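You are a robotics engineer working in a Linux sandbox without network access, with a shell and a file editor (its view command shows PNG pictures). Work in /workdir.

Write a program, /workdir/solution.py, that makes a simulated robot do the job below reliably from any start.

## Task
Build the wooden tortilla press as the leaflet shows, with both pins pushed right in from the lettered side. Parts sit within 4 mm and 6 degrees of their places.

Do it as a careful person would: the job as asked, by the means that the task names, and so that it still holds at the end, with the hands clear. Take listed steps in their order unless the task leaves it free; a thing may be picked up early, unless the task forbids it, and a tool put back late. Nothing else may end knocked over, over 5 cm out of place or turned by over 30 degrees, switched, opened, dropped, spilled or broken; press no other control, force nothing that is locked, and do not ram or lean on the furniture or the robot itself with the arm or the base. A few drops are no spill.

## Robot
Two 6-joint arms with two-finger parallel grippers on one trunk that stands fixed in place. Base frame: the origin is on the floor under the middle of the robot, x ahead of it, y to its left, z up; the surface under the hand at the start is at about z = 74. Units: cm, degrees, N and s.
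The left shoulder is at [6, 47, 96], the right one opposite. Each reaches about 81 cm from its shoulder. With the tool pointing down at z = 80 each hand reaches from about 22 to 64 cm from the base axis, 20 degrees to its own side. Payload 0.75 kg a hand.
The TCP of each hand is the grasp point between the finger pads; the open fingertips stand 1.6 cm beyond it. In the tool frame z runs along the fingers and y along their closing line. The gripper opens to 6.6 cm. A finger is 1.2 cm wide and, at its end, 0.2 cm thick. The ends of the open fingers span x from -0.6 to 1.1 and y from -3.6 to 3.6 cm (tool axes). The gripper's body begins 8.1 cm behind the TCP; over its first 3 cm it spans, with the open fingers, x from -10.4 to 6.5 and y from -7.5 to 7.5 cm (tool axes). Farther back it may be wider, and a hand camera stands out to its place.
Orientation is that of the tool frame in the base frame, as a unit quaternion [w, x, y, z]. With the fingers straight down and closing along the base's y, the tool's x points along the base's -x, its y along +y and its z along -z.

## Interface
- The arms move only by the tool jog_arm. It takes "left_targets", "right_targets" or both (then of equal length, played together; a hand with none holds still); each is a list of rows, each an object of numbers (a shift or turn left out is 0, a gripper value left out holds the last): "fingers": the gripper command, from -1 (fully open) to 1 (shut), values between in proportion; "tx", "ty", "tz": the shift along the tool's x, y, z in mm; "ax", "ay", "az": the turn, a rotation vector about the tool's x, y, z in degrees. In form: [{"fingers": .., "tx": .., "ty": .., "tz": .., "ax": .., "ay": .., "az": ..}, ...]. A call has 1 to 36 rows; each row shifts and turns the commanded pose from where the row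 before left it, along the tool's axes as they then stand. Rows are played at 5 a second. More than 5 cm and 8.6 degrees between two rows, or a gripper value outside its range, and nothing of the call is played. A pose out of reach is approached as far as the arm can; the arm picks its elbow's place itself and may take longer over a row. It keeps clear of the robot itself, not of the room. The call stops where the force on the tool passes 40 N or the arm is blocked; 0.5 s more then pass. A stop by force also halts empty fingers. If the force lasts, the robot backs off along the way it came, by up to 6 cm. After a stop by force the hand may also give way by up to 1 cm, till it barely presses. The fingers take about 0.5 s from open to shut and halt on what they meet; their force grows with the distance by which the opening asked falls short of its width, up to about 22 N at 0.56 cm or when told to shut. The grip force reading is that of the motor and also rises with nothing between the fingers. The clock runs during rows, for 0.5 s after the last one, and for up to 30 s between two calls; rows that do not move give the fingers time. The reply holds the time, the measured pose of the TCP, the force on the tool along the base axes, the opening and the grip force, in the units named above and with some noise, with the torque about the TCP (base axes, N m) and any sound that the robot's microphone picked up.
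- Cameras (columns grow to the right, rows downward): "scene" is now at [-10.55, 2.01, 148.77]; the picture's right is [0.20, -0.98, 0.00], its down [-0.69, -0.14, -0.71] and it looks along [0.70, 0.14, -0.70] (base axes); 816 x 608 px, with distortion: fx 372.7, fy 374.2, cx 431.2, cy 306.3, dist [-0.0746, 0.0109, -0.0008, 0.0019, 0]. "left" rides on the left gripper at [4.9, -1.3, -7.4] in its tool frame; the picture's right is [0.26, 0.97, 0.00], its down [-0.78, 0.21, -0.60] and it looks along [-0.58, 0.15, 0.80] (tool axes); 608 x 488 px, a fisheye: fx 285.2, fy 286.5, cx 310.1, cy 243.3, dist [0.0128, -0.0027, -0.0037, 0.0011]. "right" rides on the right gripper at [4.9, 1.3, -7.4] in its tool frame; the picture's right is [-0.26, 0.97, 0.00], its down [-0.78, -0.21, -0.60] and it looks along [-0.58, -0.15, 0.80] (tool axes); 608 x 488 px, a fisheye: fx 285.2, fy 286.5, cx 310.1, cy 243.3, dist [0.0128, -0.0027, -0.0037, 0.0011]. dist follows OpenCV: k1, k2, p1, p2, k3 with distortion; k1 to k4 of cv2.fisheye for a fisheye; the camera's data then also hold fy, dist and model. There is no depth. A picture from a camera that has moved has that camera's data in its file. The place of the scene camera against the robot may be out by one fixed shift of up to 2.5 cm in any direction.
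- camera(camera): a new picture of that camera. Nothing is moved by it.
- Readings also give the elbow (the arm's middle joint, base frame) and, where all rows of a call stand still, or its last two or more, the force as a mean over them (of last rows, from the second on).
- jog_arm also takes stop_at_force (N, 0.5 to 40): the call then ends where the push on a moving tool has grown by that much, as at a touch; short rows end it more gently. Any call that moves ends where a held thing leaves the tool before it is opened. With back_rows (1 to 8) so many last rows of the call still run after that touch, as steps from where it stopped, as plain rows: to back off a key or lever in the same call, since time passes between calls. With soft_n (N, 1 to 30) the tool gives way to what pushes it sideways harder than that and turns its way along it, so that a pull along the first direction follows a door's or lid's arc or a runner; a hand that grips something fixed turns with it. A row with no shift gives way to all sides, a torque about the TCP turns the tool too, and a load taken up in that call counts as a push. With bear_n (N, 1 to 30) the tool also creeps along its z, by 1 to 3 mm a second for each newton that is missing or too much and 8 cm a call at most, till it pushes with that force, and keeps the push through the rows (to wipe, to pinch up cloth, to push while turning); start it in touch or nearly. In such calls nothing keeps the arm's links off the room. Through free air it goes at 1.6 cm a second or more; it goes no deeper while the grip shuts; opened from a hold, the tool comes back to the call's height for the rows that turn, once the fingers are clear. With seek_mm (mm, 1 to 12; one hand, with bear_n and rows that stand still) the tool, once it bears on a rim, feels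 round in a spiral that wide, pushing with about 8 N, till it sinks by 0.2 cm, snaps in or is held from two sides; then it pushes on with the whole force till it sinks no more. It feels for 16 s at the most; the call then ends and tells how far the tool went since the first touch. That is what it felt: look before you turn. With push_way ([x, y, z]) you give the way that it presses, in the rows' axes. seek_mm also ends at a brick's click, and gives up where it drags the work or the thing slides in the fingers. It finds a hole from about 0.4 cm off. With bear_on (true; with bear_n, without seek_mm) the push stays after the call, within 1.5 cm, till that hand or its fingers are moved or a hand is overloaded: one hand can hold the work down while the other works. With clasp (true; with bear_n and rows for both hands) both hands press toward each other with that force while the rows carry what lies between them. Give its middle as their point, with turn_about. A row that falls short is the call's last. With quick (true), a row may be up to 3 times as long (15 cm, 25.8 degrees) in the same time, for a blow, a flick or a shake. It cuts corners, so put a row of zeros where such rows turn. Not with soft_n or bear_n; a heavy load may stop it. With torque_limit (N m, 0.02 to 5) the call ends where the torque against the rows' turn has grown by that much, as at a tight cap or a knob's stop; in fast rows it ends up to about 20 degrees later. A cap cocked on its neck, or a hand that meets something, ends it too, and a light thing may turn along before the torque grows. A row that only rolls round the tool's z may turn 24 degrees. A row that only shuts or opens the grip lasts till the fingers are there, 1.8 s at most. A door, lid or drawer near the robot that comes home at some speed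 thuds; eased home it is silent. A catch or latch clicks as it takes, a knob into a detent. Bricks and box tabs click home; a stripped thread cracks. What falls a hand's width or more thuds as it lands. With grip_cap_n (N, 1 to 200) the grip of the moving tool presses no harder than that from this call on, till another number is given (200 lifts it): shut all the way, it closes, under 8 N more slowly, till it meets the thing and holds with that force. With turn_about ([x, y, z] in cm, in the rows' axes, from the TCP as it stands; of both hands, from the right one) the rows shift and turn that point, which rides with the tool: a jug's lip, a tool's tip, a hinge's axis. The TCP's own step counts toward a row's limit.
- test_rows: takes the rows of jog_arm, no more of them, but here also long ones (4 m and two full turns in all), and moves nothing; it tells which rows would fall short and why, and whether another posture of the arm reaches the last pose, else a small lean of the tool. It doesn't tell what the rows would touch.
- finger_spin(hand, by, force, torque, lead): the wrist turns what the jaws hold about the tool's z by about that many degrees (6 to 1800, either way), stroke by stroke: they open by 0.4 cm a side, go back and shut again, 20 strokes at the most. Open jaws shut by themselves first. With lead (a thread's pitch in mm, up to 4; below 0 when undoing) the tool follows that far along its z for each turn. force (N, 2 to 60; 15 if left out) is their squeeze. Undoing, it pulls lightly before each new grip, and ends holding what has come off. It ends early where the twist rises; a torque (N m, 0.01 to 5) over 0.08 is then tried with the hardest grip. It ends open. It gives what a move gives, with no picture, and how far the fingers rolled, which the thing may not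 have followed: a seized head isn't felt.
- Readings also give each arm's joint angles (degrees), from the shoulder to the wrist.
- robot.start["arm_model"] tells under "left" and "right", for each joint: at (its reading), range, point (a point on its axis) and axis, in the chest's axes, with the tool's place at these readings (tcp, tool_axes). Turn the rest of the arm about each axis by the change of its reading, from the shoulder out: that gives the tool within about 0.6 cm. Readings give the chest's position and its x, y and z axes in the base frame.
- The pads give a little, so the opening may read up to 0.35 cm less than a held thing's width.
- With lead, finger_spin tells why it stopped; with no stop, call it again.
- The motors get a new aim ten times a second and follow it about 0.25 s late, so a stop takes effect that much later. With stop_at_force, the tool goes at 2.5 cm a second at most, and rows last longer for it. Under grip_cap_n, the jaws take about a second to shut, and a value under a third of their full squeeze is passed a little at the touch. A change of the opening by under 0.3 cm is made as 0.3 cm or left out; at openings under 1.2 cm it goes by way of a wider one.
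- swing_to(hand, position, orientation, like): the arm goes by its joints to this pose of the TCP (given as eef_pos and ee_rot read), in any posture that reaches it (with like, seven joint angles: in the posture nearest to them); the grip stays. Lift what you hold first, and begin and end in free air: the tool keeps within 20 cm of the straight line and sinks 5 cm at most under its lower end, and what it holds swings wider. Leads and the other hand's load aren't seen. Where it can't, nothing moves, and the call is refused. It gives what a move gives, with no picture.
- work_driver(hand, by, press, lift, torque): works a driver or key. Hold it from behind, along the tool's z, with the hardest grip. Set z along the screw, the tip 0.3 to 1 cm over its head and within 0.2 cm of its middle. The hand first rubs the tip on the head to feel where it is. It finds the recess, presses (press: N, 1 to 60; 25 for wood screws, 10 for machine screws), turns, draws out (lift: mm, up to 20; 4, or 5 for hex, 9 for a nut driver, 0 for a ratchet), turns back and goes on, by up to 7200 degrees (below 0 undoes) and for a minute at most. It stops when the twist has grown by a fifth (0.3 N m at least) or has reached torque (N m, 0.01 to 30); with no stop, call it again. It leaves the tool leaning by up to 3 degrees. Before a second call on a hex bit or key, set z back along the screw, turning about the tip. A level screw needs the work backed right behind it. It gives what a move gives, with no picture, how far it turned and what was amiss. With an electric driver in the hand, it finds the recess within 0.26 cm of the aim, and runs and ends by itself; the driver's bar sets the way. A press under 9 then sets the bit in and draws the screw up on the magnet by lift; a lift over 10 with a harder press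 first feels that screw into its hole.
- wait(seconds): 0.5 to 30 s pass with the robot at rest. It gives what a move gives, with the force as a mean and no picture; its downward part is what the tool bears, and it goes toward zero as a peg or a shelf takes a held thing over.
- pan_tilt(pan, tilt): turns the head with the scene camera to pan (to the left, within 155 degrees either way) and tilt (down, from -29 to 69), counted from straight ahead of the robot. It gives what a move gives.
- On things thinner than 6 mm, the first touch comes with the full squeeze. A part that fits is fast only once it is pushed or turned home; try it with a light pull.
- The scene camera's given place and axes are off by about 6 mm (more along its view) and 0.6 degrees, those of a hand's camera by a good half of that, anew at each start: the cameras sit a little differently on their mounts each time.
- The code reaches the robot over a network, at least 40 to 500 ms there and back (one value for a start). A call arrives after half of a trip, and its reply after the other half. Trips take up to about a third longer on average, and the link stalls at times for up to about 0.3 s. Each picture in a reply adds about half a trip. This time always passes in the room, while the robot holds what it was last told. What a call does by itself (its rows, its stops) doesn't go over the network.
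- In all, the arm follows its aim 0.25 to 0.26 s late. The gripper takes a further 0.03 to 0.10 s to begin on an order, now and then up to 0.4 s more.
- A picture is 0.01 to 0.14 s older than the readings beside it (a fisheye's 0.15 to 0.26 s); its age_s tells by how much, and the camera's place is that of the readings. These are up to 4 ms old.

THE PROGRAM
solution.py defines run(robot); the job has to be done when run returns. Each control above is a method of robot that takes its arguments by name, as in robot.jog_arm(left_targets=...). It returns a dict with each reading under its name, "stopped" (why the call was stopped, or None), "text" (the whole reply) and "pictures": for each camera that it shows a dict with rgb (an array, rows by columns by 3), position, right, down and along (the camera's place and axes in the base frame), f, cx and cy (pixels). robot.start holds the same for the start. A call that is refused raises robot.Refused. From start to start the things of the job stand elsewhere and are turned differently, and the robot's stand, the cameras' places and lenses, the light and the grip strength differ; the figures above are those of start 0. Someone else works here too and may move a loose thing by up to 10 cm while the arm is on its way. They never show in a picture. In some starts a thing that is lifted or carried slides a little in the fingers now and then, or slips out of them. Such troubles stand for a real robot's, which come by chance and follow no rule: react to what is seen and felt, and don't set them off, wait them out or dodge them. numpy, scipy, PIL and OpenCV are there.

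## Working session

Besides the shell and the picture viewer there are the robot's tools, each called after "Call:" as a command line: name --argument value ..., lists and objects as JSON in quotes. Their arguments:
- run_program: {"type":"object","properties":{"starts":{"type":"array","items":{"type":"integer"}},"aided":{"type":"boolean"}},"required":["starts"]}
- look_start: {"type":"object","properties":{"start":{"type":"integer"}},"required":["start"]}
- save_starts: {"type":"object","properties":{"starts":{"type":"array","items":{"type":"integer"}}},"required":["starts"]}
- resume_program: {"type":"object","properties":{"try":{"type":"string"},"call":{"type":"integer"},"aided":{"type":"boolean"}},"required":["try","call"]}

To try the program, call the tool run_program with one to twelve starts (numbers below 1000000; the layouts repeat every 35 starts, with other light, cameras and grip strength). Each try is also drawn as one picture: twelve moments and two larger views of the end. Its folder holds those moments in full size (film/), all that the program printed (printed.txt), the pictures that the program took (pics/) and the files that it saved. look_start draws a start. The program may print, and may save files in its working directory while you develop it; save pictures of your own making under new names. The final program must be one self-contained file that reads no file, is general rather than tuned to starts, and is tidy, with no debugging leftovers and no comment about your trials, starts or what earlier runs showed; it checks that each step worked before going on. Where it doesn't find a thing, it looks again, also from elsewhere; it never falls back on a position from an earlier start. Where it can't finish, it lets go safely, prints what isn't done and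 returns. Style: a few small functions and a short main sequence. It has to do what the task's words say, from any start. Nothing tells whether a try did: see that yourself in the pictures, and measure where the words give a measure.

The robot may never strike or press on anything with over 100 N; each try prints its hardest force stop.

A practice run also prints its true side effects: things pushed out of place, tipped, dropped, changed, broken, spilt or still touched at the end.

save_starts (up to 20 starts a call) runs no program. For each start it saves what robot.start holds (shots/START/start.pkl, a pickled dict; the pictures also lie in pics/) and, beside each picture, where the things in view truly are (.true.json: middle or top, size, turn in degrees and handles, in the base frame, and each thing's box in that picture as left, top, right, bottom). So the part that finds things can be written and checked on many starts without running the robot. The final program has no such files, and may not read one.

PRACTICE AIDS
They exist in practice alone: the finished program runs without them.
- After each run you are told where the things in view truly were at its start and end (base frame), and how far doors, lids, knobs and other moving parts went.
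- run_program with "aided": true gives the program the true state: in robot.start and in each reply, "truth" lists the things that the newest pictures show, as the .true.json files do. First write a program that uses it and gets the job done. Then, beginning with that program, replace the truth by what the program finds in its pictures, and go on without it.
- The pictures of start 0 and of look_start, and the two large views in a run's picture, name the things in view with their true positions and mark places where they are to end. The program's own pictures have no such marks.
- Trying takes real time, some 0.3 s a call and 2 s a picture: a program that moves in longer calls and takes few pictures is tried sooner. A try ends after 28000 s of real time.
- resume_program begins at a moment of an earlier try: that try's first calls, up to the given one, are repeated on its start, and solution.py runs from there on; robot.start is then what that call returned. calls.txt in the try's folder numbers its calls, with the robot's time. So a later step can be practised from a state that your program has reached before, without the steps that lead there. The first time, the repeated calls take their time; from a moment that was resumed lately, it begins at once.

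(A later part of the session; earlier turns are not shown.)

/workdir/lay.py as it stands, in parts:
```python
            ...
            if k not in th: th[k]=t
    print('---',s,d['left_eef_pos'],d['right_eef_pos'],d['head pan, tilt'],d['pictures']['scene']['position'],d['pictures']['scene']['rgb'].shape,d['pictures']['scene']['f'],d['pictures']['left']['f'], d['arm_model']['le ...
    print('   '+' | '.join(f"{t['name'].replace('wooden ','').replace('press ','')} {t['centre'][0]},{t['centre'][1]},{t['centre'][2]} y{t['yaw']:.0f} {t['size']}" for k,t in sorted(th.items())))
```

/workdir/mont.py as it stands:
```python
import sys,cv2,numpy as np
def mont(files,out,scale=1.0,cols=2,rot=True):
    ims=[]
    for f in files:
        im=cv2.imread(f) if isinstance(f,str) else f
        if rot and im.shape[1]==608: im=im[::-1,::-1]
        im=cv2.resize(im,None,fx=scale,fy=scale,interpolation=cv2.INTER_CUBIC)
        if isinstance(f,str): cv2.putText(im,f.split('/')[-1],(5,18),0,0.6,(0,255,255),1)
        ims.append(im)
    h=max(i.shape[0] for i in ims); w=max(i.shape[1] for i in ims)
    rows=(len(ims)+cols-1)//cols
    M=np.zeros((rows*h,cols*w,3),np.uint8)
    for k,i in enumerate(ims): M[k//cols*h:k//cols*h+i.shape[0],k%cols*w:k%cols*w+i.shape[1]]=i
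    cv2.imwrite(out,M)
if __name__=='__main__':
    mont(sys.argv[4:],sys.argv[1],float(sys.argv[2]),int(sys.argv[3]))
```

View /workdir/v/b.png

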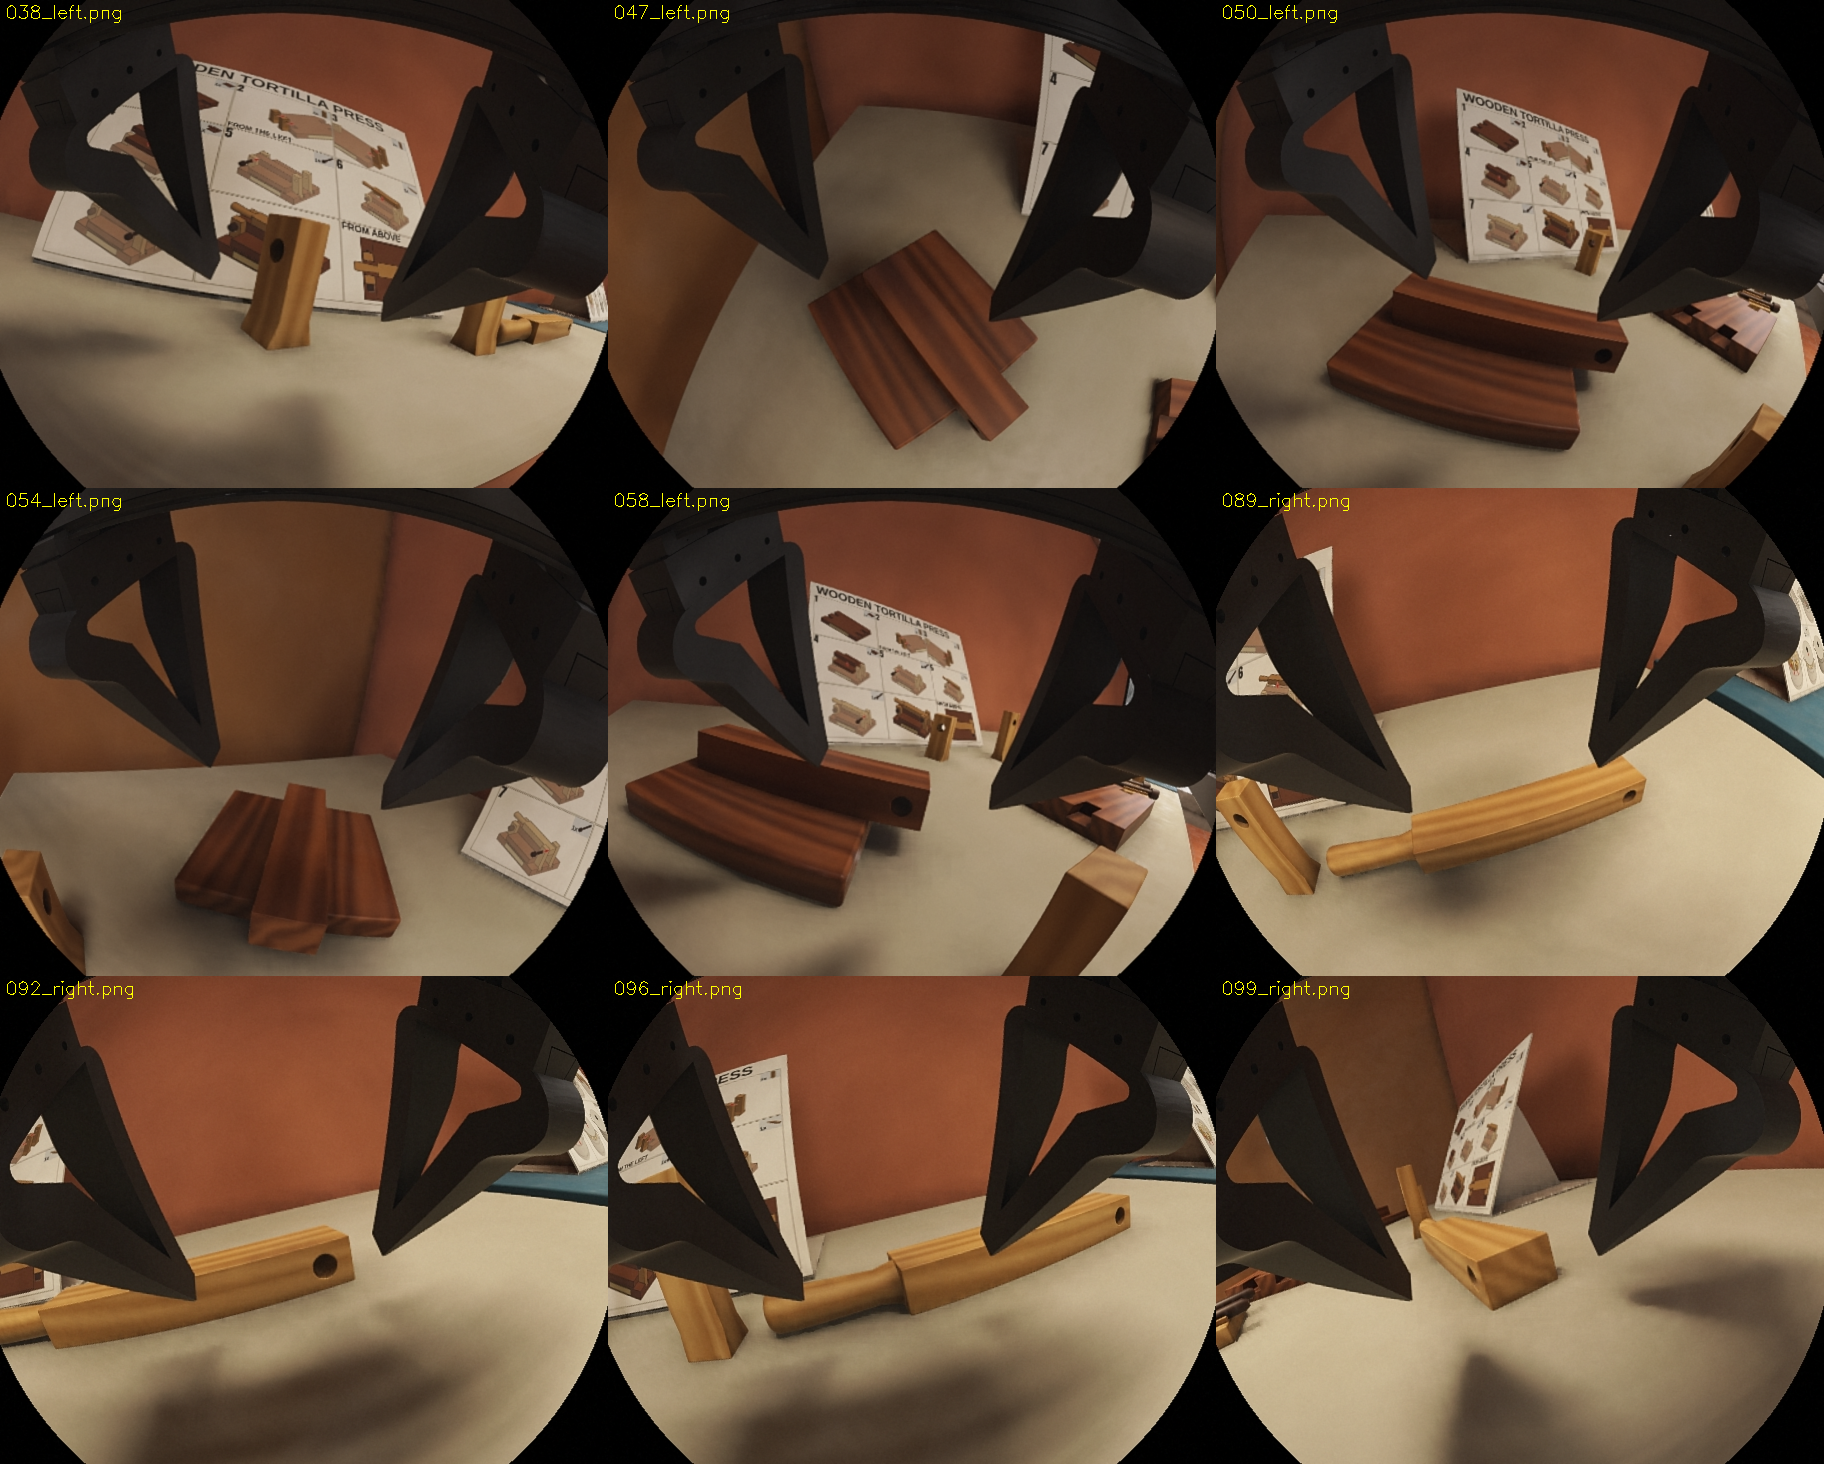

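```bash
cd /workdir; cat > lib0.py <<'E'
import json,pickle,numpy as np,cv2
def truth(s):
    th={}
    for c in ['scene','left','right']:
        for t in json.load(open(f'shots/{s}/pics/000_{c}.true.json'))['things']:
            th[(t['name'],tuple(t['centre']))]=t
    return list(th.values())
def start(s): return pickle.load(open(f'shots/{s}/start.pkl','rb'))
def proj(pic,P):
    R=np.array([pic['right'],pic['down'],pic['along']]); Q=(np.asarray(P,float)-pic['position'])@R.T
    d=pic['dist']
    if pic['model']=='fisheye':
        r=np.hypot(Q[...,0],Q[...,1])+1e-9; t=np.arctan2(r,Q[...,2]); t2=t*t
        k=t*(1+t2*(d[0]+t2*(d[1]+t2*(d[2]+t2*d[3]))))/r
        return np.stack([Q[...,0]*k*pic['f']+pic['cx'],Q[...,1]*k*pic['fy']+pic['cy']],-1)
    x=Q[...,0]/Q[...,2];y=Q[...,1]/Q[...,2];r2=x*x+y*y;k=1+r2*(d[0]+r2*(d[1]+r2*d[4]))
    return np.stack([(x*k+2*d[2]*x*y+d[3]*(r2+2*x*x))*pic['f']+pic['cx'],(y*k+d[2]*(r2+2*y*y)+2*d[3]*x*y)*pic['fy']+pic['cy']],-1)
def topview(pic,z=74,k=2.0):
    X,Y=np.meshgrid(np.arange(105,5,-1/k),np.arange(80,-70,-1/k),indexing='ij')
    uv=proj(pic,np.stack([X,Y,0*X+z],-1)).astype(np.float32)
    return cv2.remap(np.ascontiguousarray(pic['rgb'][...,::-1]),uv[...,0],uv[...,1],cv2.INTER_LINEAR)
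E
cat > t1.py <<'E'
from lib0 import *
from mont import mont
ims=[]
for s in range(35):
    im=topview(start(s)['pictures']['scene'])
    px=lambda x,y:(int((80-y)*2),int((105-x)*2))
    for x in (20,40,60,80): cv2.line(im,px(x,80),px(x,76),(255,255,0),1);cv2.line(im,px(x,2),px(x,-2),(255,255,0),1)
    for t in truth(s):
        if 'tamale' in t['name']: continue
        a=np.radians(t['yaw']);u=np.array([np.cos(a),np.sin(a)]);v=np.array([-u[1],u[0]]);c=np.array(t['centre'][:2])
        sx,sy=t['size'][:2]
        if t['name']=='wooden pin': sy=11.3
        P=np.array([px(*(c+u*i*sx/2+v*j*sy/2)) for i,j in((-1,-1),(1,-1),(1,1),(-1,1))])
        cv2.polylines(im,[P],True,(0,255,0),1)
        if 'base' in t['name']: cv2.line(im,tuple(P[0]),tuple(P[1]),(255,255,255),2)
    cv2.putText(im,str(s),(5,15),0,0.6,(0,255,255),2)
    ims.append(im)
mont(ims,'v/a.png',1.0,6,False)
E
python3 t1.py
```

```text
(no output)
```

View /workdir/v/a.png

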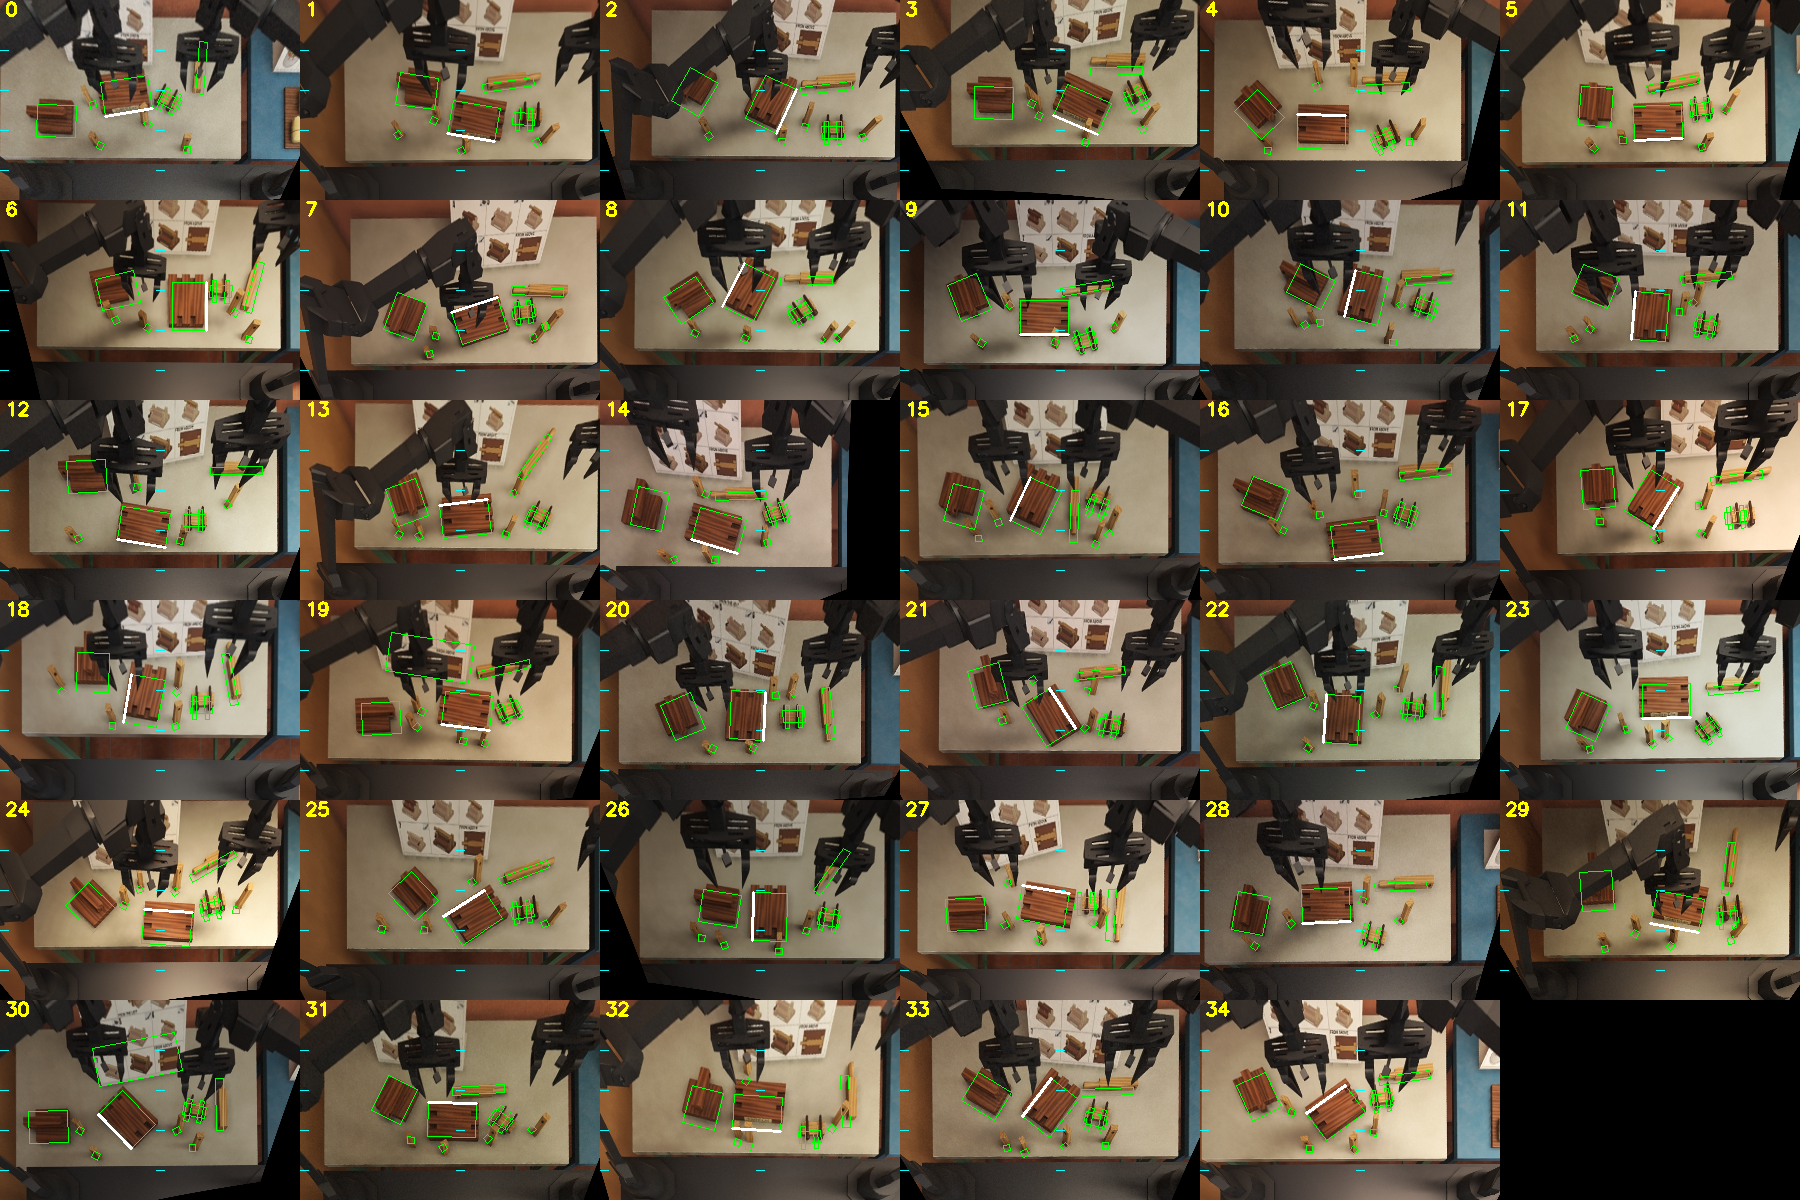

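```bash
cd /workdir; cat > t2.py <<'E'
import cv2,numpy as np
from mont import mont
P='runs/005_start4/pics/'
def crop(n,x,y,w=130,h=110):
    im=cv2.imread(P+n+'.png')[::-1,::-1]
    c=im[y:y+h,x:x+w].astype(np.float32)
    c=255*(c/255)**0.7
    return cv2.resize(c.astype(np.uint8),None,fx=4.5,fy=4.5,interpolation=cv2.INTER_CUBIC)
mont([crop('012_left',240,300),crop('022_left',225,235),crop('015_left',290,255),crop('063_right',445,200),crop('070_right',270,270),crop('070_right',190,295)],'v/a.png',1,3,False)
E
python3 t2.py
```

```text
(no output)
```

View /workdir/v/a.png

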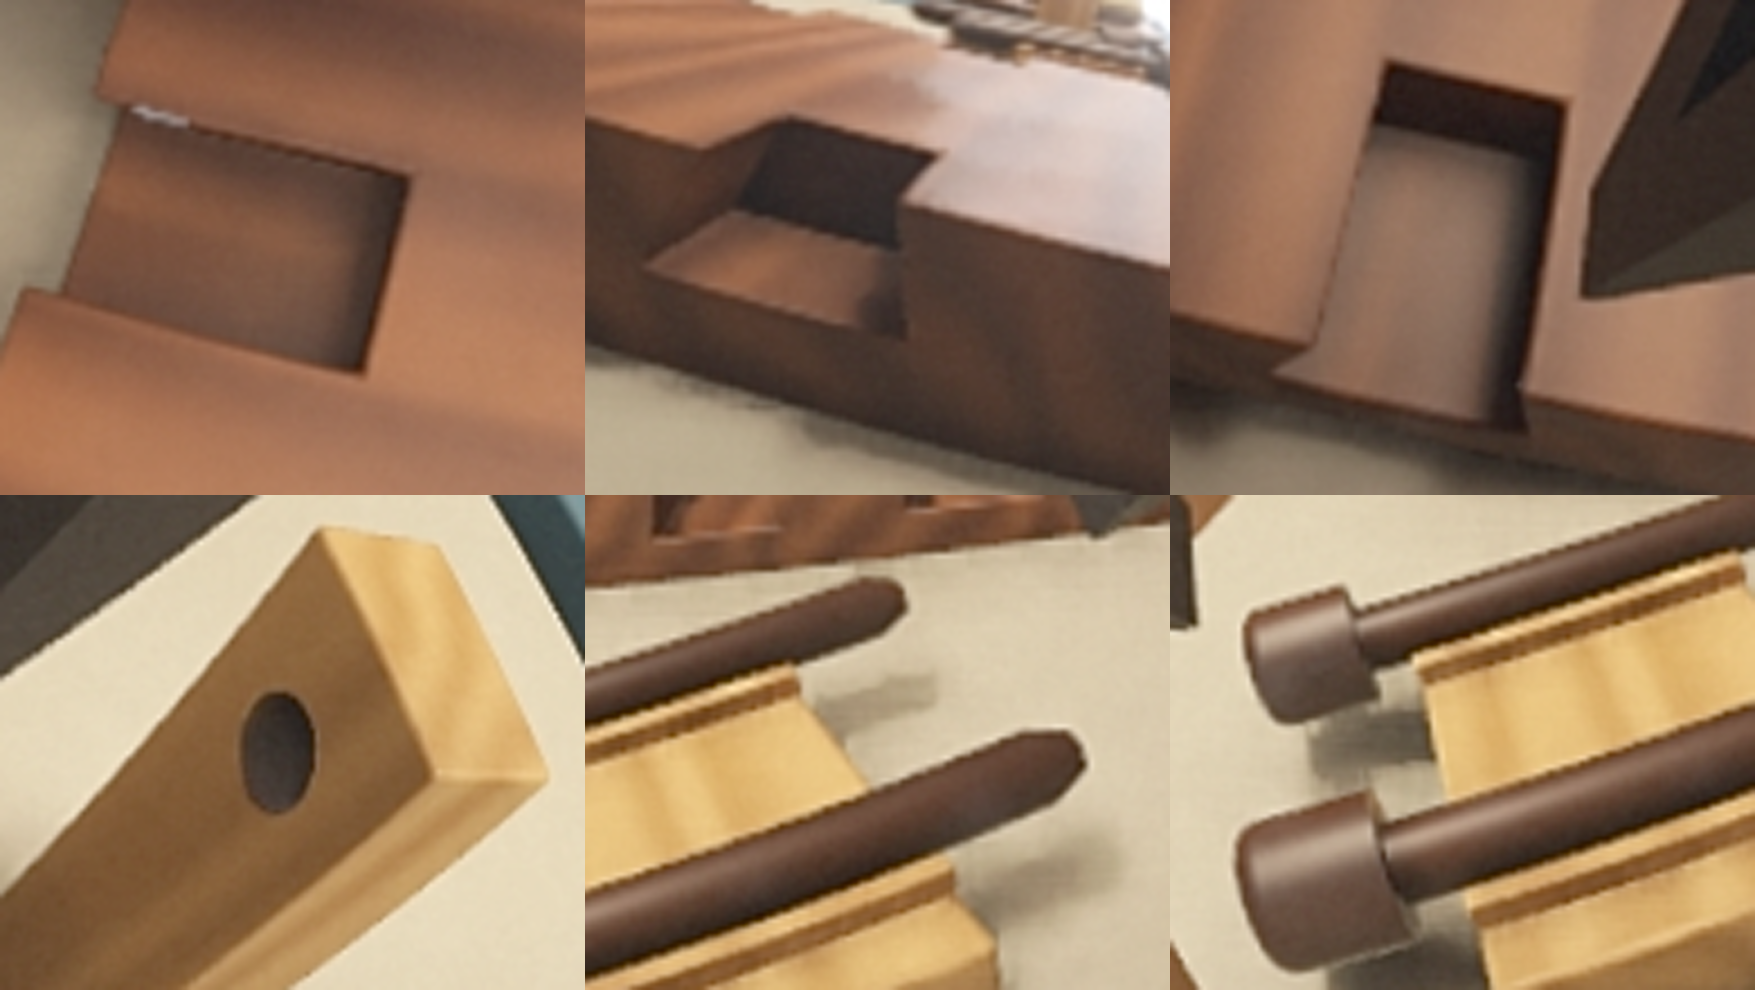

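```bash
cd /workdir; cat > vis.py <<'E'
import numpy as np, cv2
from scipy.spatial.transform import Rotation
def unit(v): return v/(np.linalg.norm(v,axis=-1,keepdims=True)+1e-12)
def pose(at=(0,0,0),turn=(0,0,0)):
    T=np.eye(4); T[:3,:3]=Rotation.from_rotvec(turn,degrees=True).as_matrix(); T[:3,3]=at; return T
def flat(x,y,yaw,z=74.): return pose((x,y,z),(0,0,yaw))
def inv(T):
    U=np.eye(4); U[:3,:3]=T[:3,:3].T; U[:3,3]=-T[:3,:3].T@T[:3,3]; return U
def put(T,P): return np.asarray(P,float)@T[:3,:3].T+T[:3,3]
def six(T): return np.r_[T[:3,3],Rotation.from_matrix(T[:3,:3]).as_rotvec(degrees=True)]
def loft(x0,x1,p0,p1=None):
    p1=p0 if p1 is None else p1
    return np.array([[(x0,*q) for q in p0],[(x1,*q) for q in p1]],float)
def box(x0,x1,y0,y1,z0,z1): return loft(x0,x1,[(y0,z0),(y1,z0),(y1,z1),(y0,z1)])
def disc(r,y=0,z=0,n=20):
    a=np.arange(n)*2*np.pi/n; return np.c_[y+r*np.cos(a),z+r*np.sin(a)]
def bore(x,z,r,y):
    return [(np.array([(x+a,s*y,z+b) for a,b in disc(r,n=16)]),np.array([0,s,0.])) for s in(-1,1)]
class Shape:
    def __init__(s,pieces,rims=(),bevel=0.0,step=0.35,like=None):
        s.pieces=pieces; s.bevel=bevel
        s.planes=np.zeros((len(pieces),max(p.shape[1] for p in pieces)+2,4)); s.planes[...,3]=-1
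        E=[]
        for k,(A,B) in enumerate(pieces):
            n=len(A); mid=(A+B).mean(0)/2; A2,B2=np.roll(A,-1,0),np.roll(B,-1,0)
            N=unit(np.vstack([np.cross(A2-A,B-A),np.cross(A[1]-A[0],A[2]-A[0]),np.cross(B[1]-B[0],B[2]-B[0])]))
            on=np.vstack([A,A[:1],B[:1]]); N*=np.sign(((on-mid)*N).sum(1))[:,None]
            s.planes[k,:n+2]=np.c_[N,-(N*on).sum(1)]
            for i in range(n): E+=[(A[i],A2[i],N[i],N[n],0),(B[i],B2[i],N[i],N[n+1],0),(A[i],B[i],N[i-1],N[i],n>8)]
        for C,nrm in rims:
            E+=[(a,b,nrm,nrm,2) for a,b in zip(C,np.roll(C,-1,0))]
        a,b,n1,n2,kind=(np.array(v) for v in zip(*E))
        if like is None:
            cnt=np.maximum(1,np.round(np.linalg.norm(b-a,axis=1)/step)).astype(int)
            s.edge=np.repeat(np.arange(len(E)),cnt); s.frac=np.concatenate([(np.arange(c)+.5)/c for c in cnt])
            e=s.edge; P=a[e]+(b-a)[e]*s.frac[:,None]; u=n1[e]; v=np.cross(unit(b-a)[e],u)
            ang=(np.arange(24)+.5)*np.pi/12
            fill=np.mean([s.inside(P+0.02*(np.cos(t)*u+np.sin(t)*v)) for t in ang],0)
            keep=(kind[e]==2)|np.where(kind[e]==1,fill<0.55,(abs(fill-.5)>0.1)&(fill<0.9))
            s.edge,s.frac,s.hollow=e[keep],s.frac[keep],fill[keep]>0.55
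        else: s.edge,s.frac,s.hollow=like.edge,like.frac,like.hollow
        e=s.edge
        s.pts=a[e]+(b-a)[e]*s.frac[:,None]; s.tan=unit(b-a)[e]; s.n1=n1[e]; s.n2=n2[e]; s.kind=kind[e]
        V=np.concatenate([p.reshape(-1,3) for p in pieces]); s.mid=(V.min(0)+V.max(0))/2; s.verts=V
    def inside(s,P): return ((s.planes[...,:3]@P.T+s.planes[...,3:]).max(1)<0).any(0)
    def hides(s,eye,P,slack=0.02):
        D=P-eye; den=s.planes[...,:3]@D.T; num=-(s.planes[...,:3]@eye+s.planes[...,3]+slack)[...,None]
        t=num/np.where(abs(den)<1e-9,1e-9,den)
        t0=np.where(den<=-1e-9,t,0).max(1); t1=np.where(den>-1e-9,t,1).min(1)
        return (np.maximum(t0,0)<np.minimum(t1,1)).any(0)
    def seen(s,eye):
        d=unit(eye-s.pts); f1=(s.n1*d).sum(1); f2=(s.n2*d).sum(1)
        sil=(f1*f2<0)&~s.hollow
        ok=np.where(s.kind==1,sil,np.maximum(f1,f2)>0.12)|s.hollow&(s.kind==0)
        m=unit(np.cross(s.tan,d)); m*=np.where(((s.n1+s.n2)*m).sum(1)<0,-1,1)[:,None]
        c=(s.n1+s.n2)/(1+(s.n1*s.n2).sum(1))[:,None]
        r=np.where((s.kind==0)&~s.hollow,s.bevel,0)[:,None]
        P=s.pts+r*(np.where(sil[:,None],m,unit(c))-c)
        return ok,P,m,sil
def to_px(pic,Q):
    d=pic['dist']
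    if pic['model']=='fisheye':
        r=np.hypot(Q[...,0],Q[...,1])+1e-9; t=np.arctan2(r,Q[...,2]); t2=t*t
        k=t*(1+t2*(d[0]+t2*(d[1]+t2*(d[2]+t2*d[3]))))/r; x,y=Q[...,0]*k,Q[...,1]*k
    else:
        u=Q[...,0]/Q[...,2];v=Q[...,1]/Q[...,2];r2=u*u+v*v;k=1+r2*(d[0]+r2*(d[1]+r2*d[4]))
        x,y=u*k+2*d[2]*u*v+d[3]*(r2+2*u*u),v*k+d[2]*(r2+2*v*v)+2*d[3]*u*v
    return np.stack([x*pic['f']+pic['cx'],y*pic['fy']+pic['cy']],-1)
def cam_pose(pic):
    T=np.eye(4); T[:3,:3]=Rotation.from_matrix(np.array([pic['right'],pic['down'],pic['along']]).T).as_matrix(); T[:3,3]=pic['position']; return T
def tool_pose(r,h):
    T=np.eye(4); T[:3,:3]=Rotation.from_quat(np.roll(r[h+'_ee_rot'],-1)).as_matrix(); T[:3,3]=r[h+'_eef_pos']; return T
def sample(img,uv): return cv2.remap(img,uv[...,0].astype(np.float32),uv[...,1].astype(np.float32),cv2.INTER_LINEAR,borderMode=cv2.BORDER_REPLICATE)
OPP=np.array([[1/3,1/3,1/3],[2,-2,0],[0,2,-2]],np.float32)
def prep(pic):
    if 'opp' not in pic:
        pic['opp']=cv2.GaussianBlur(pic['rgb'].astype(np.float32),(0,0),0.6)@OPP.T
    return pic
def fingers(w):
    out=[]
    for s in(-1,1):
        L=lambda z,x0,x1,t:[(x0,s*w/2,z),(x1,s*w/2,z),(x1,s*(w/2+t),z),(x0,s*(w/2+t),z)]
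        out+=[np.array([L(1.6,-.6,.6,.25),L(-4.,-1.5,2.2,3.6)]),np.array([L(-4.,-1.5,2.2,3.6),L(-8,-2,2.2,3.6)])]
    return Shape(out)
def edges_of(pic,shape,T,others=()):
    eye=inv(T)[:3,3]; ok,P,m,sil=shape.seen(eye)
    idx=np.flatnonzero(ok); idx=idx[~shape.hides(eye,shape.pts[idx])]
    Q=put(T,P[idx]); M=m[idx]@T[:3,:3].T
    uv=to_px(pic,Q); h,w=pic['rgb'].shape[:2]
    good=(uv>4).all(1)&(uv<(w-5,h-5)).all(1)&(Q[:,2]>0.5*np.linalg.norm(Q,axis=1))
    for sh,U in others:
        Ui=inv(U); good&=~sh.hides(Ui[:3,3],put(Ui,Q),-0.1)
    idx,Q,M,uv=idx[good],Q[good],M[good],uv[good]
    t=unit(to_px(pic,Q+0.01*shape.tan[idx]@T[:3,:3].T)-uv); n=t[:,::-1]*(1,-1)
    n*=np.sign(((to_px(pic,Q+0.01*M)-uv)*n).sum(1))[:,None]
    return idx,Q,uv,n,sil[idx]
def profile(pic,uv,n,reach):
    s=np.arange(-reach-1,reach+1.01,0.5); t=n[:,::-1]*(1,-1)
    line=uv[:,None]+s[:,None]*n[:,None]
    I=sum(sample(pic['opp'],line+k*t[:,None]) for k in(-1.2,0,1.2))/3
    D=I[:,2:]-I[:,:-2]; g=np.linalg.norm(D,axis=2)
    a,b,c=g[:,:-2],g[:,1:-1],g[:,2:]
    peak=(b>a)&(b>=c)
    off=s[2:-2]+0.25*np.clip((a-c)/(a-2*b+c-1e-6),-1,1)
    rel=b/(I[:,2:-2,0]*0.15+4)
    return off,np.where(peak,np.clip(rel-0.15,0,1.0)**1.5,0)
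def jac(pic,Q,n,C):
    # pixels along n per cm / degree of a move of frame C (camera axes)
    G=np.stack([((to_px(pic,Q+1e-3*e)-to_px(pic,Q-1e-3*e))*n).sum(1)/2e-3 for e in np.eye(3)],1)
    return np.c_[G@C[:3,:3],np.radians(np.cross(Q-C[:3,3],G)@C[:3,:3])]
def refine(pic,shape,T,sigma,others=(),spreads=(6,4,2.5,1.5,1,0.8),C=None):
    prep(pic); K=pose(shape.mid) if C is None else inv(T)@C; C0=T@K; W0=np.diag(1/np.square(sigma))
    for sp in spreads:
        idx,Q,uv,n,sil=edges_of(pic,shape,T,others)
        if len(idx)<8: return T,0,None
        off,g=profile(pic,uv,n,int(2.5*sp+1)); J=jac(pic,Q,n,T@K); e0=six(inv(C0)@T@K); x=np.zeros(6)
        for _ in range(5):
            r=off-(J@x)[:,None]; p=g*np.exp(-0.5*(r/sp)**2); p/=p.sum(1,keepdims=True)+0.05
            w=p.sum(1)/sp**2/2; H=J.T@(J*w[:,None])+W0
            x+=np.linalg.solve(H,J.T@(p*r).sum(1)/sp**2/2-W0@(e0+x))
        T=T@K@pose(x[:3],x[3:])@inv(K)
    return T,p.sum(1).mean(),np.sqrt(np.diag(np.linalg.inv(H)))
def draw(pic,items,scale=2,crop=True,others=()):
    im=cv2.resize((255*(pic['rgb'][...,::-1]/255.)**0.75).astype(np.uint8),None,fx=scale,fy=scale,interpolation=cv2.INTER_CUBIC); U=[]
    for sh,T in items:
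        uv=edges_of(pic,sh,T,[o for o in list(others)+list(items) if o[1] is not T])[2]; U.append(uv)
        for p in (uv+.5)*scale-.5: cv2.circle(im,(int(round(p[0]*8)),int(round(p[1]*8))),6,(0,255,0),-1,cv2.LINE_AA,3)
    U=np.vstack(U)
    if crop and len(U):
        a=np.maximum(U.min(0)-15,0)*scale;b=(U.max(0)+15)*scale; im=im[int(a[1]):int(b[1]),int(a[0]):int(b[0])]
    return np.ascontiguousarray(im[::-1,::-1] if pic['model']=='fisheye' else im)
PAR=dict(base=dict(H=2.8,sd=3.2,sy=3.3,wt=2.5,wb=3.3,fz=1.2,bev=0.03),
 post=dict(lx=3.2,ly=2.4,fw=3.2,fh=1.6,hz=1.9,hr=0.7,bev=0.05),
 plate=dict(sx=16.,sy=16.,sh=2.4,rw=3.9,r0=-11.4,r1=8.,hx=-9.8,hz=3.8,hr=0.7,bev=0.1),
 lever=dict(x1=-6.5,hr=0.7,hx=11.3,hz=1.3,r=1.2,w=3.9,bev=0.08),
 pin=dict(hl=2.0,r=0.6,tl=0.8,tr=0.3,hr=1.1,bev=0.03))
def make(name,p=None,like=None):
    p=p or PAR[{'short':'post','tall':'post'}.get(name,name)]; g=type('P',(),p); rims=[]
    if name=='base':
        x=12-g.sd; pcs=[box(-12,12,-8.5,8.5,0,g.fz),box(-x,x,-8.5,8.5,g.fz,g.H)]
        for x0,x1 in((-12,-x),(x,12)):
            pcs.append(loft(x0,x1,[(-g.sy+g.wb/2,g.fz),(g.sy-g.wb/2,g.fz),(g.sy-g.wt/2,g.H),(-g.sy+g.wt/2,g.H)]))
            pcs+=[loft(x0,x1,[(s*(g.sy+g.wb/2),g.fz),(s*8.5,g.fz),(s*8.5,g.H),(s*(g.sy+g.wt/2),g.H)]) for s in(-1,1)]
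    elif name in('short','tall'):
        H=7.3 if name=='short' else 10.1
        pcs=[loft(-g.lx/2,g.lx/2,[(-g.fw/2,0),(g.fw/2,0),(g.ly/2,g.fh),(-g.ly/2,g.fh)]),box(-g.lx/2,g.lx/2,-g.ly/2,g.ly/2,g.fh,H)]
        rims=bore(0,H-g.hz,g.hr,g.ly/2)
    elif name=='plate':
        pcs=[box(-g.sx/2,g.sx/2,-g.sy/2,g.sy/2,0,g.sh),box(g.r0,g.r1,-g.rw/2,g.rw/2,g.sh,5.2)]; rims=bore(g.hx,g.hz,g.hr,g.rw/2)
    elif name=='lever':
        pcs=[box(g.x1,12.95,-g.w/2,g.w/2,0,2.6),loft(-12.95,g.x1,disc(g.r,0,1.3))]; rims=bore(g.hx,g.hz,g.hr,g.w/2)
    elif name=='pin':
        L=11.3-g.hl
        pcs=[loft(-g.hl,-g.hl+.25,disc(g.hr-.25),disc(g.hr)),loft(-g.hl+.25,0,disc(g.hr)),loft(0,L-g.tl,disc(g.r)),loft(L-g.tl,L,disc(g.r),disc(g.tr))]
    return Shape(pcs,rims,g.bev,like=like)
E
cat > t3.py <<'E'
from vis import *
import pickle
from mont import mont
L=pickle.load(open('runs/005_start4/log.pkl','rb'))
for i,r in enumerate(L):
    c=list(r['pictures'])[0]
    print(i,c,[ (t['name'][7:],t['centre'][:2],t['yaw']) for t in r['truth'] if 'base' in t['name'] or 'plate' in t['name']] if isinstance(r['truth'],list) else r['truth'].keys())
print(L[1].keys()); print(L[1]['pictures']['left'].keys())
E
python3 t3.py
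```

```text
0 scene [('press base', [38.9, 19.3], 89.0), ('press plate', [47.6, 50.1], 44.0)]
1 left [('press base', [38.9, 19.3], 89.0), ('press plate', [47.6, 50.1], 44.0)]
2 left [('press base', [38.9, 19.3], 89.0), ('press plate', [47.6, 50.1], 44.0)]
3 left [('press base', [38.9, 19.3], 89.0), ('press plate', [47.6, 50.1], 44.0)]
4 left [('press base', [38.9, 19.3], 89.0), ('press plate', [47.6, 50.1], 44.0)]
5 left [('press base', [38.9, 19.3], 89.0), ('press plate', [47.6, 50.1], 44.0)]
6 left [('press base', [38.9, 19.3], 89.0), ('press plate', [48.4, 49.9], 48.0)]
7 left [('press base', [37.9, 12.1], 84.0), ('press plate', [48.5, 49.4], 50.0)]
8 left [('press base', [37.9, 12.1], 84.0), ('press plate', [48.5, 49.4], 50.0)]
9 left [('press base', [37.9, 12.1], 84.0), ('press plate', [48.5, 49.4], 50.0)]
10 left [('press base', [37.9, 12.1], 84.0), ('press plate', [48.5, 49.4], 50.0)]
11 left [('press base', [37.9, 12.1], 84.0), ('press plate', [48.5, 49.4], 50.0)]
12 left [('press base', [37.9, 12.1], 84.0), ('press plate', [48.5, 49.4], 50.0)]
13 left [('press base', [37.9, 12.1], 84.0), ('press plate', [48.5, 49.4], 50.0)]
14 left [('press base', [37.9, 12.1], 84.0), ('press plate', [48.5, 49.4], 50.0)]
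15 right [('press base', [37.9, 12.1], 84.0), ('press plate', [48.5, 49.4], 50.0)]
16 right [('press base', [37.9, 12.1], 84.0), ('press plate', [48.5, 49.4], 50.0)]
17 right [('press base', [37.9, 12.1], 84.0), ('press plate', [48.5, 49.4], 50.0)]
18 right [('press base', [37.9, 12.1], 84.0), ('press plate', [48.5, 49.4], 50.0)]
19 right [('press base', [37.9, 12.1], 84.0), ('press plate', [48.5, 49.4], 50.0)]
20 right [('press base', [37.9, 12.1], 84.0), ('press plate', [48.5, 49.4], 50.0)]
21 right [('press base', [37.9, 12.1], 84.0), ('press plate', [48.5, 49.4], 50.0)]
22 right [('press base', [37.9, 12.1], 84.0), ('press plate', [48.5, 49.4], 50.0)]
23 right [('press base', [37.9, 12.1], 84.0), ('press plate', [48.5, 49.4], 50.0)]
24 right [('press base', [37.9, 12.1], 84.0), ('press plate', [48.5, 49.4], 50.0)]
dict_keys(['stopped', 'text', 'taken', 'truth', 'pictures'])
dict_keys(['position', 'right', 'down', 'along', 'f', 'cx', 'cy', 'fy', 'dist', 'model', 'age_s', 'rgb'])
```

```bash
cd /workdir; cat > t4.py <<'E'
from vis import *
import pickle,time,itertools
from mont import mont
L=pickle.load(open('runs/005_start4/log.pkl','rb'))
SH={n:make(n) for n in['base','short','tall','plate','lever','pin']}
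def true_pose(t):
    n=t['name']; x,y,z=t['centre']
    if 'base' in n: return 'base',flat(x,y,t['yaw'])
    if 'short' in n: return 'short',flat(x,y,t['yaw'])
    if 'tall' in n: return 'tall',flat(x,y,t['yaw'])
    if 'plate' in n: return 'plate',flat(x,y,t['yaw'])@pose((1.7,0,0))
    if 'lever' in n: return 'lever',flat(x,y,t['yaw'])
    if n=='wooden pin': return 'pin',flat(x,y,t['yaw']+90,z)@pose((-3.65,0,0))
    return None,None
def mount(h):
    s=1 if h=='left' else -1
    return cam_pose(dict(right=[0.2588*s,0.9659,0],down=[-0.7756,0.2078*s,-0.596],along=[-0.5757,0.1543*s,0.803],position=[4.9,-1.3*s,-7.4]))
if __name__=='__main__':
  F=fingers(6.6); out=[]; ims=[]
  want={1:'base',2:'base',3:'base',4:'base',5:'base',8:'short',9:'short',10:'short',11:'plate',12:'plate',13:'plate',14:'plate',15:'tall pin',16:'pin tall',17:'pin base',18:'tall pin',19:'tall',20:'tall pin',21:'lever',22:'lever',23:'lever',24:'lever'}
  for i,names in want.items():
    r=L[i]; h=list(r['pictures'])[0]; pic=r['pictures'][h]; C=cam_pose(pic); oth=[(F,inv(mount(h)))]
    for t in r['truth']:
        n,W=true_pose(t)
        if n is None or n not in names: continue
        T0=inv(C)@W
        if np.linalg.norm(put(T0,SH[n].mid))>(24 if n not in('base','lever') else 32): continue
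        best=None
        for a,b in itertools.product((-4.5,-3,-1.5,0,1.5,3,4.5),repeat=2):
            T,sc,sd=refine(pic,SH[n],pose(turn=(a,b,0))@T0,[.7,.7,.7,3,3,3],oth,spreads=(6,4,2.5,1.5))
            if best is None or sc>best[1]: best=T,sc,sd
        T,sc,sd=refine(pic,SH[n],best[0],[.7,.7,.7,3,3,3],oth,spreads=(2,1.5,1,1))
        Ct=W@inv(T); M=mount(h); e=six(inv(C@inv(M))@Ct@inv(M))
        print(i,h,n,'%.2f'%sc,'tool err',np.round(e,1))
        out.append((i,h,n,T)); im=draw(pic,[(SH[n],T)],2,others=oth); k=min(360/im.shape[1],300/im.shape[0]); im=cv2.resize(im,None,fx=k,fy=k,interpolation=cv2.INTER_AREA); cv2.putText(im,str(len(out)-1),(3,14),0,.5,(0,0,255),2); ims.append(im)
  pickle.dump(out,open('cal4.pkl','wb')); mont(ims,'v/a.png',1,5,False)
E
time python3 t4.py
```

```text
1 left base 0.82 tool err [ 0.1  0.2 -0.3 -2.2 -1.8 -0.4]
2 left base 0.72 tool err [ 0.1  0.1 -0.2 -2.  -1.1  0.5]
3 left base 0.80 tool err [ 0.3 -0.1 -0.3 -1.4  2.1  0.2]
4 left base 0.83 tool err [ 0.2 -0.6 -0.2  1.8  0.8  0.3]
5 left base 0.83 tool err [ 0.  -0.8  0.1  1.8  0.4 -0. ]
8 left short 0.77 tool err [  1.5  -1.3  -0.   -4.6 -12.9  -0.7]
9 left short 0.91 tool err [ 0.9 -1.  -0.2  1.7 -1.9  1.6]
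10 left short 0.92 tool err [ 0.3 -0.4  0.4 -0.6  3.9 -0.8]
12 left plate 0.81 tool err [-0.1 -1.1  0.2  0.4  1.5  0.2]
13 left plate 0.82 tool err [ 0.3 -1.5 -1.   1.4 -2.   0.1]
14 left plate 0.80 tool err [-0.4 -0.9  0.2  1.7  1.6  0.3]
15 right tall 0.93 tool err [-0.3 -0.5  0.5  2.3  0.6  5.9]
15 right pin 0.79 tool err [-0.2 -0.7  0.5  2.2  1.2  4.9]
15 right pin 0.84 tool err [-0.1 -0.9  0.5  1.   1.1  4.9]
16 right tall 0.93 tool err [ 0.3  0.2  0.4  4.7 -3.2  2.5]
16 right pin 0.83 tool err [-0.4 -0.8  0.6  2.8 -1.   3.1]
16 right pin 0.84 tool err [-0.4 -1.2  0.7  0.5 -0.6  5.2]
17 right pin 0.93 tool err [ 0.7 -1.   0.5  0.5 -1.   4.6]
17 right pin 0.93 tool err [-0.3 -1.1  0.4  0.1  4.2  4.7]
18 right tall 0.92 tool err [ 1.7  0.1  0.1  2.6 -8.3  5. ]
18 right pin 0.77 tool err [ 1.   0.1 -1.4  4.1 -4.4  1.7]
18 right pin 0.84 tool err [ 0.1 -0.2  0.3  1.3 -1.6  2.7]
19 right tall 0.94 tool err [-0.5 -0.3  0.3  1.1 -0.6  5.9]
20 right tall 0.81 tool err [ 0.3 -0.8  0.  -1.4 -4.1  3.3]
21 right lever 0.88 tool err [-0.4  0.5 -0.3  2.8  2.9  4.7]
22 right lever 0.93 tool err [-0.2 -0.9  0.1 -0.   0.1  3.7]
23 right lever 0.85 tool err [ 0.   0.2 -0.1  1.2  0.9  4.2]
24 right lever 0.90 tool err [ 0.1 -1.1  0.1 -0.2  0.4  5. ]
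real	0m9.992s
user	0m10.018s
sys	0m0.192s
```

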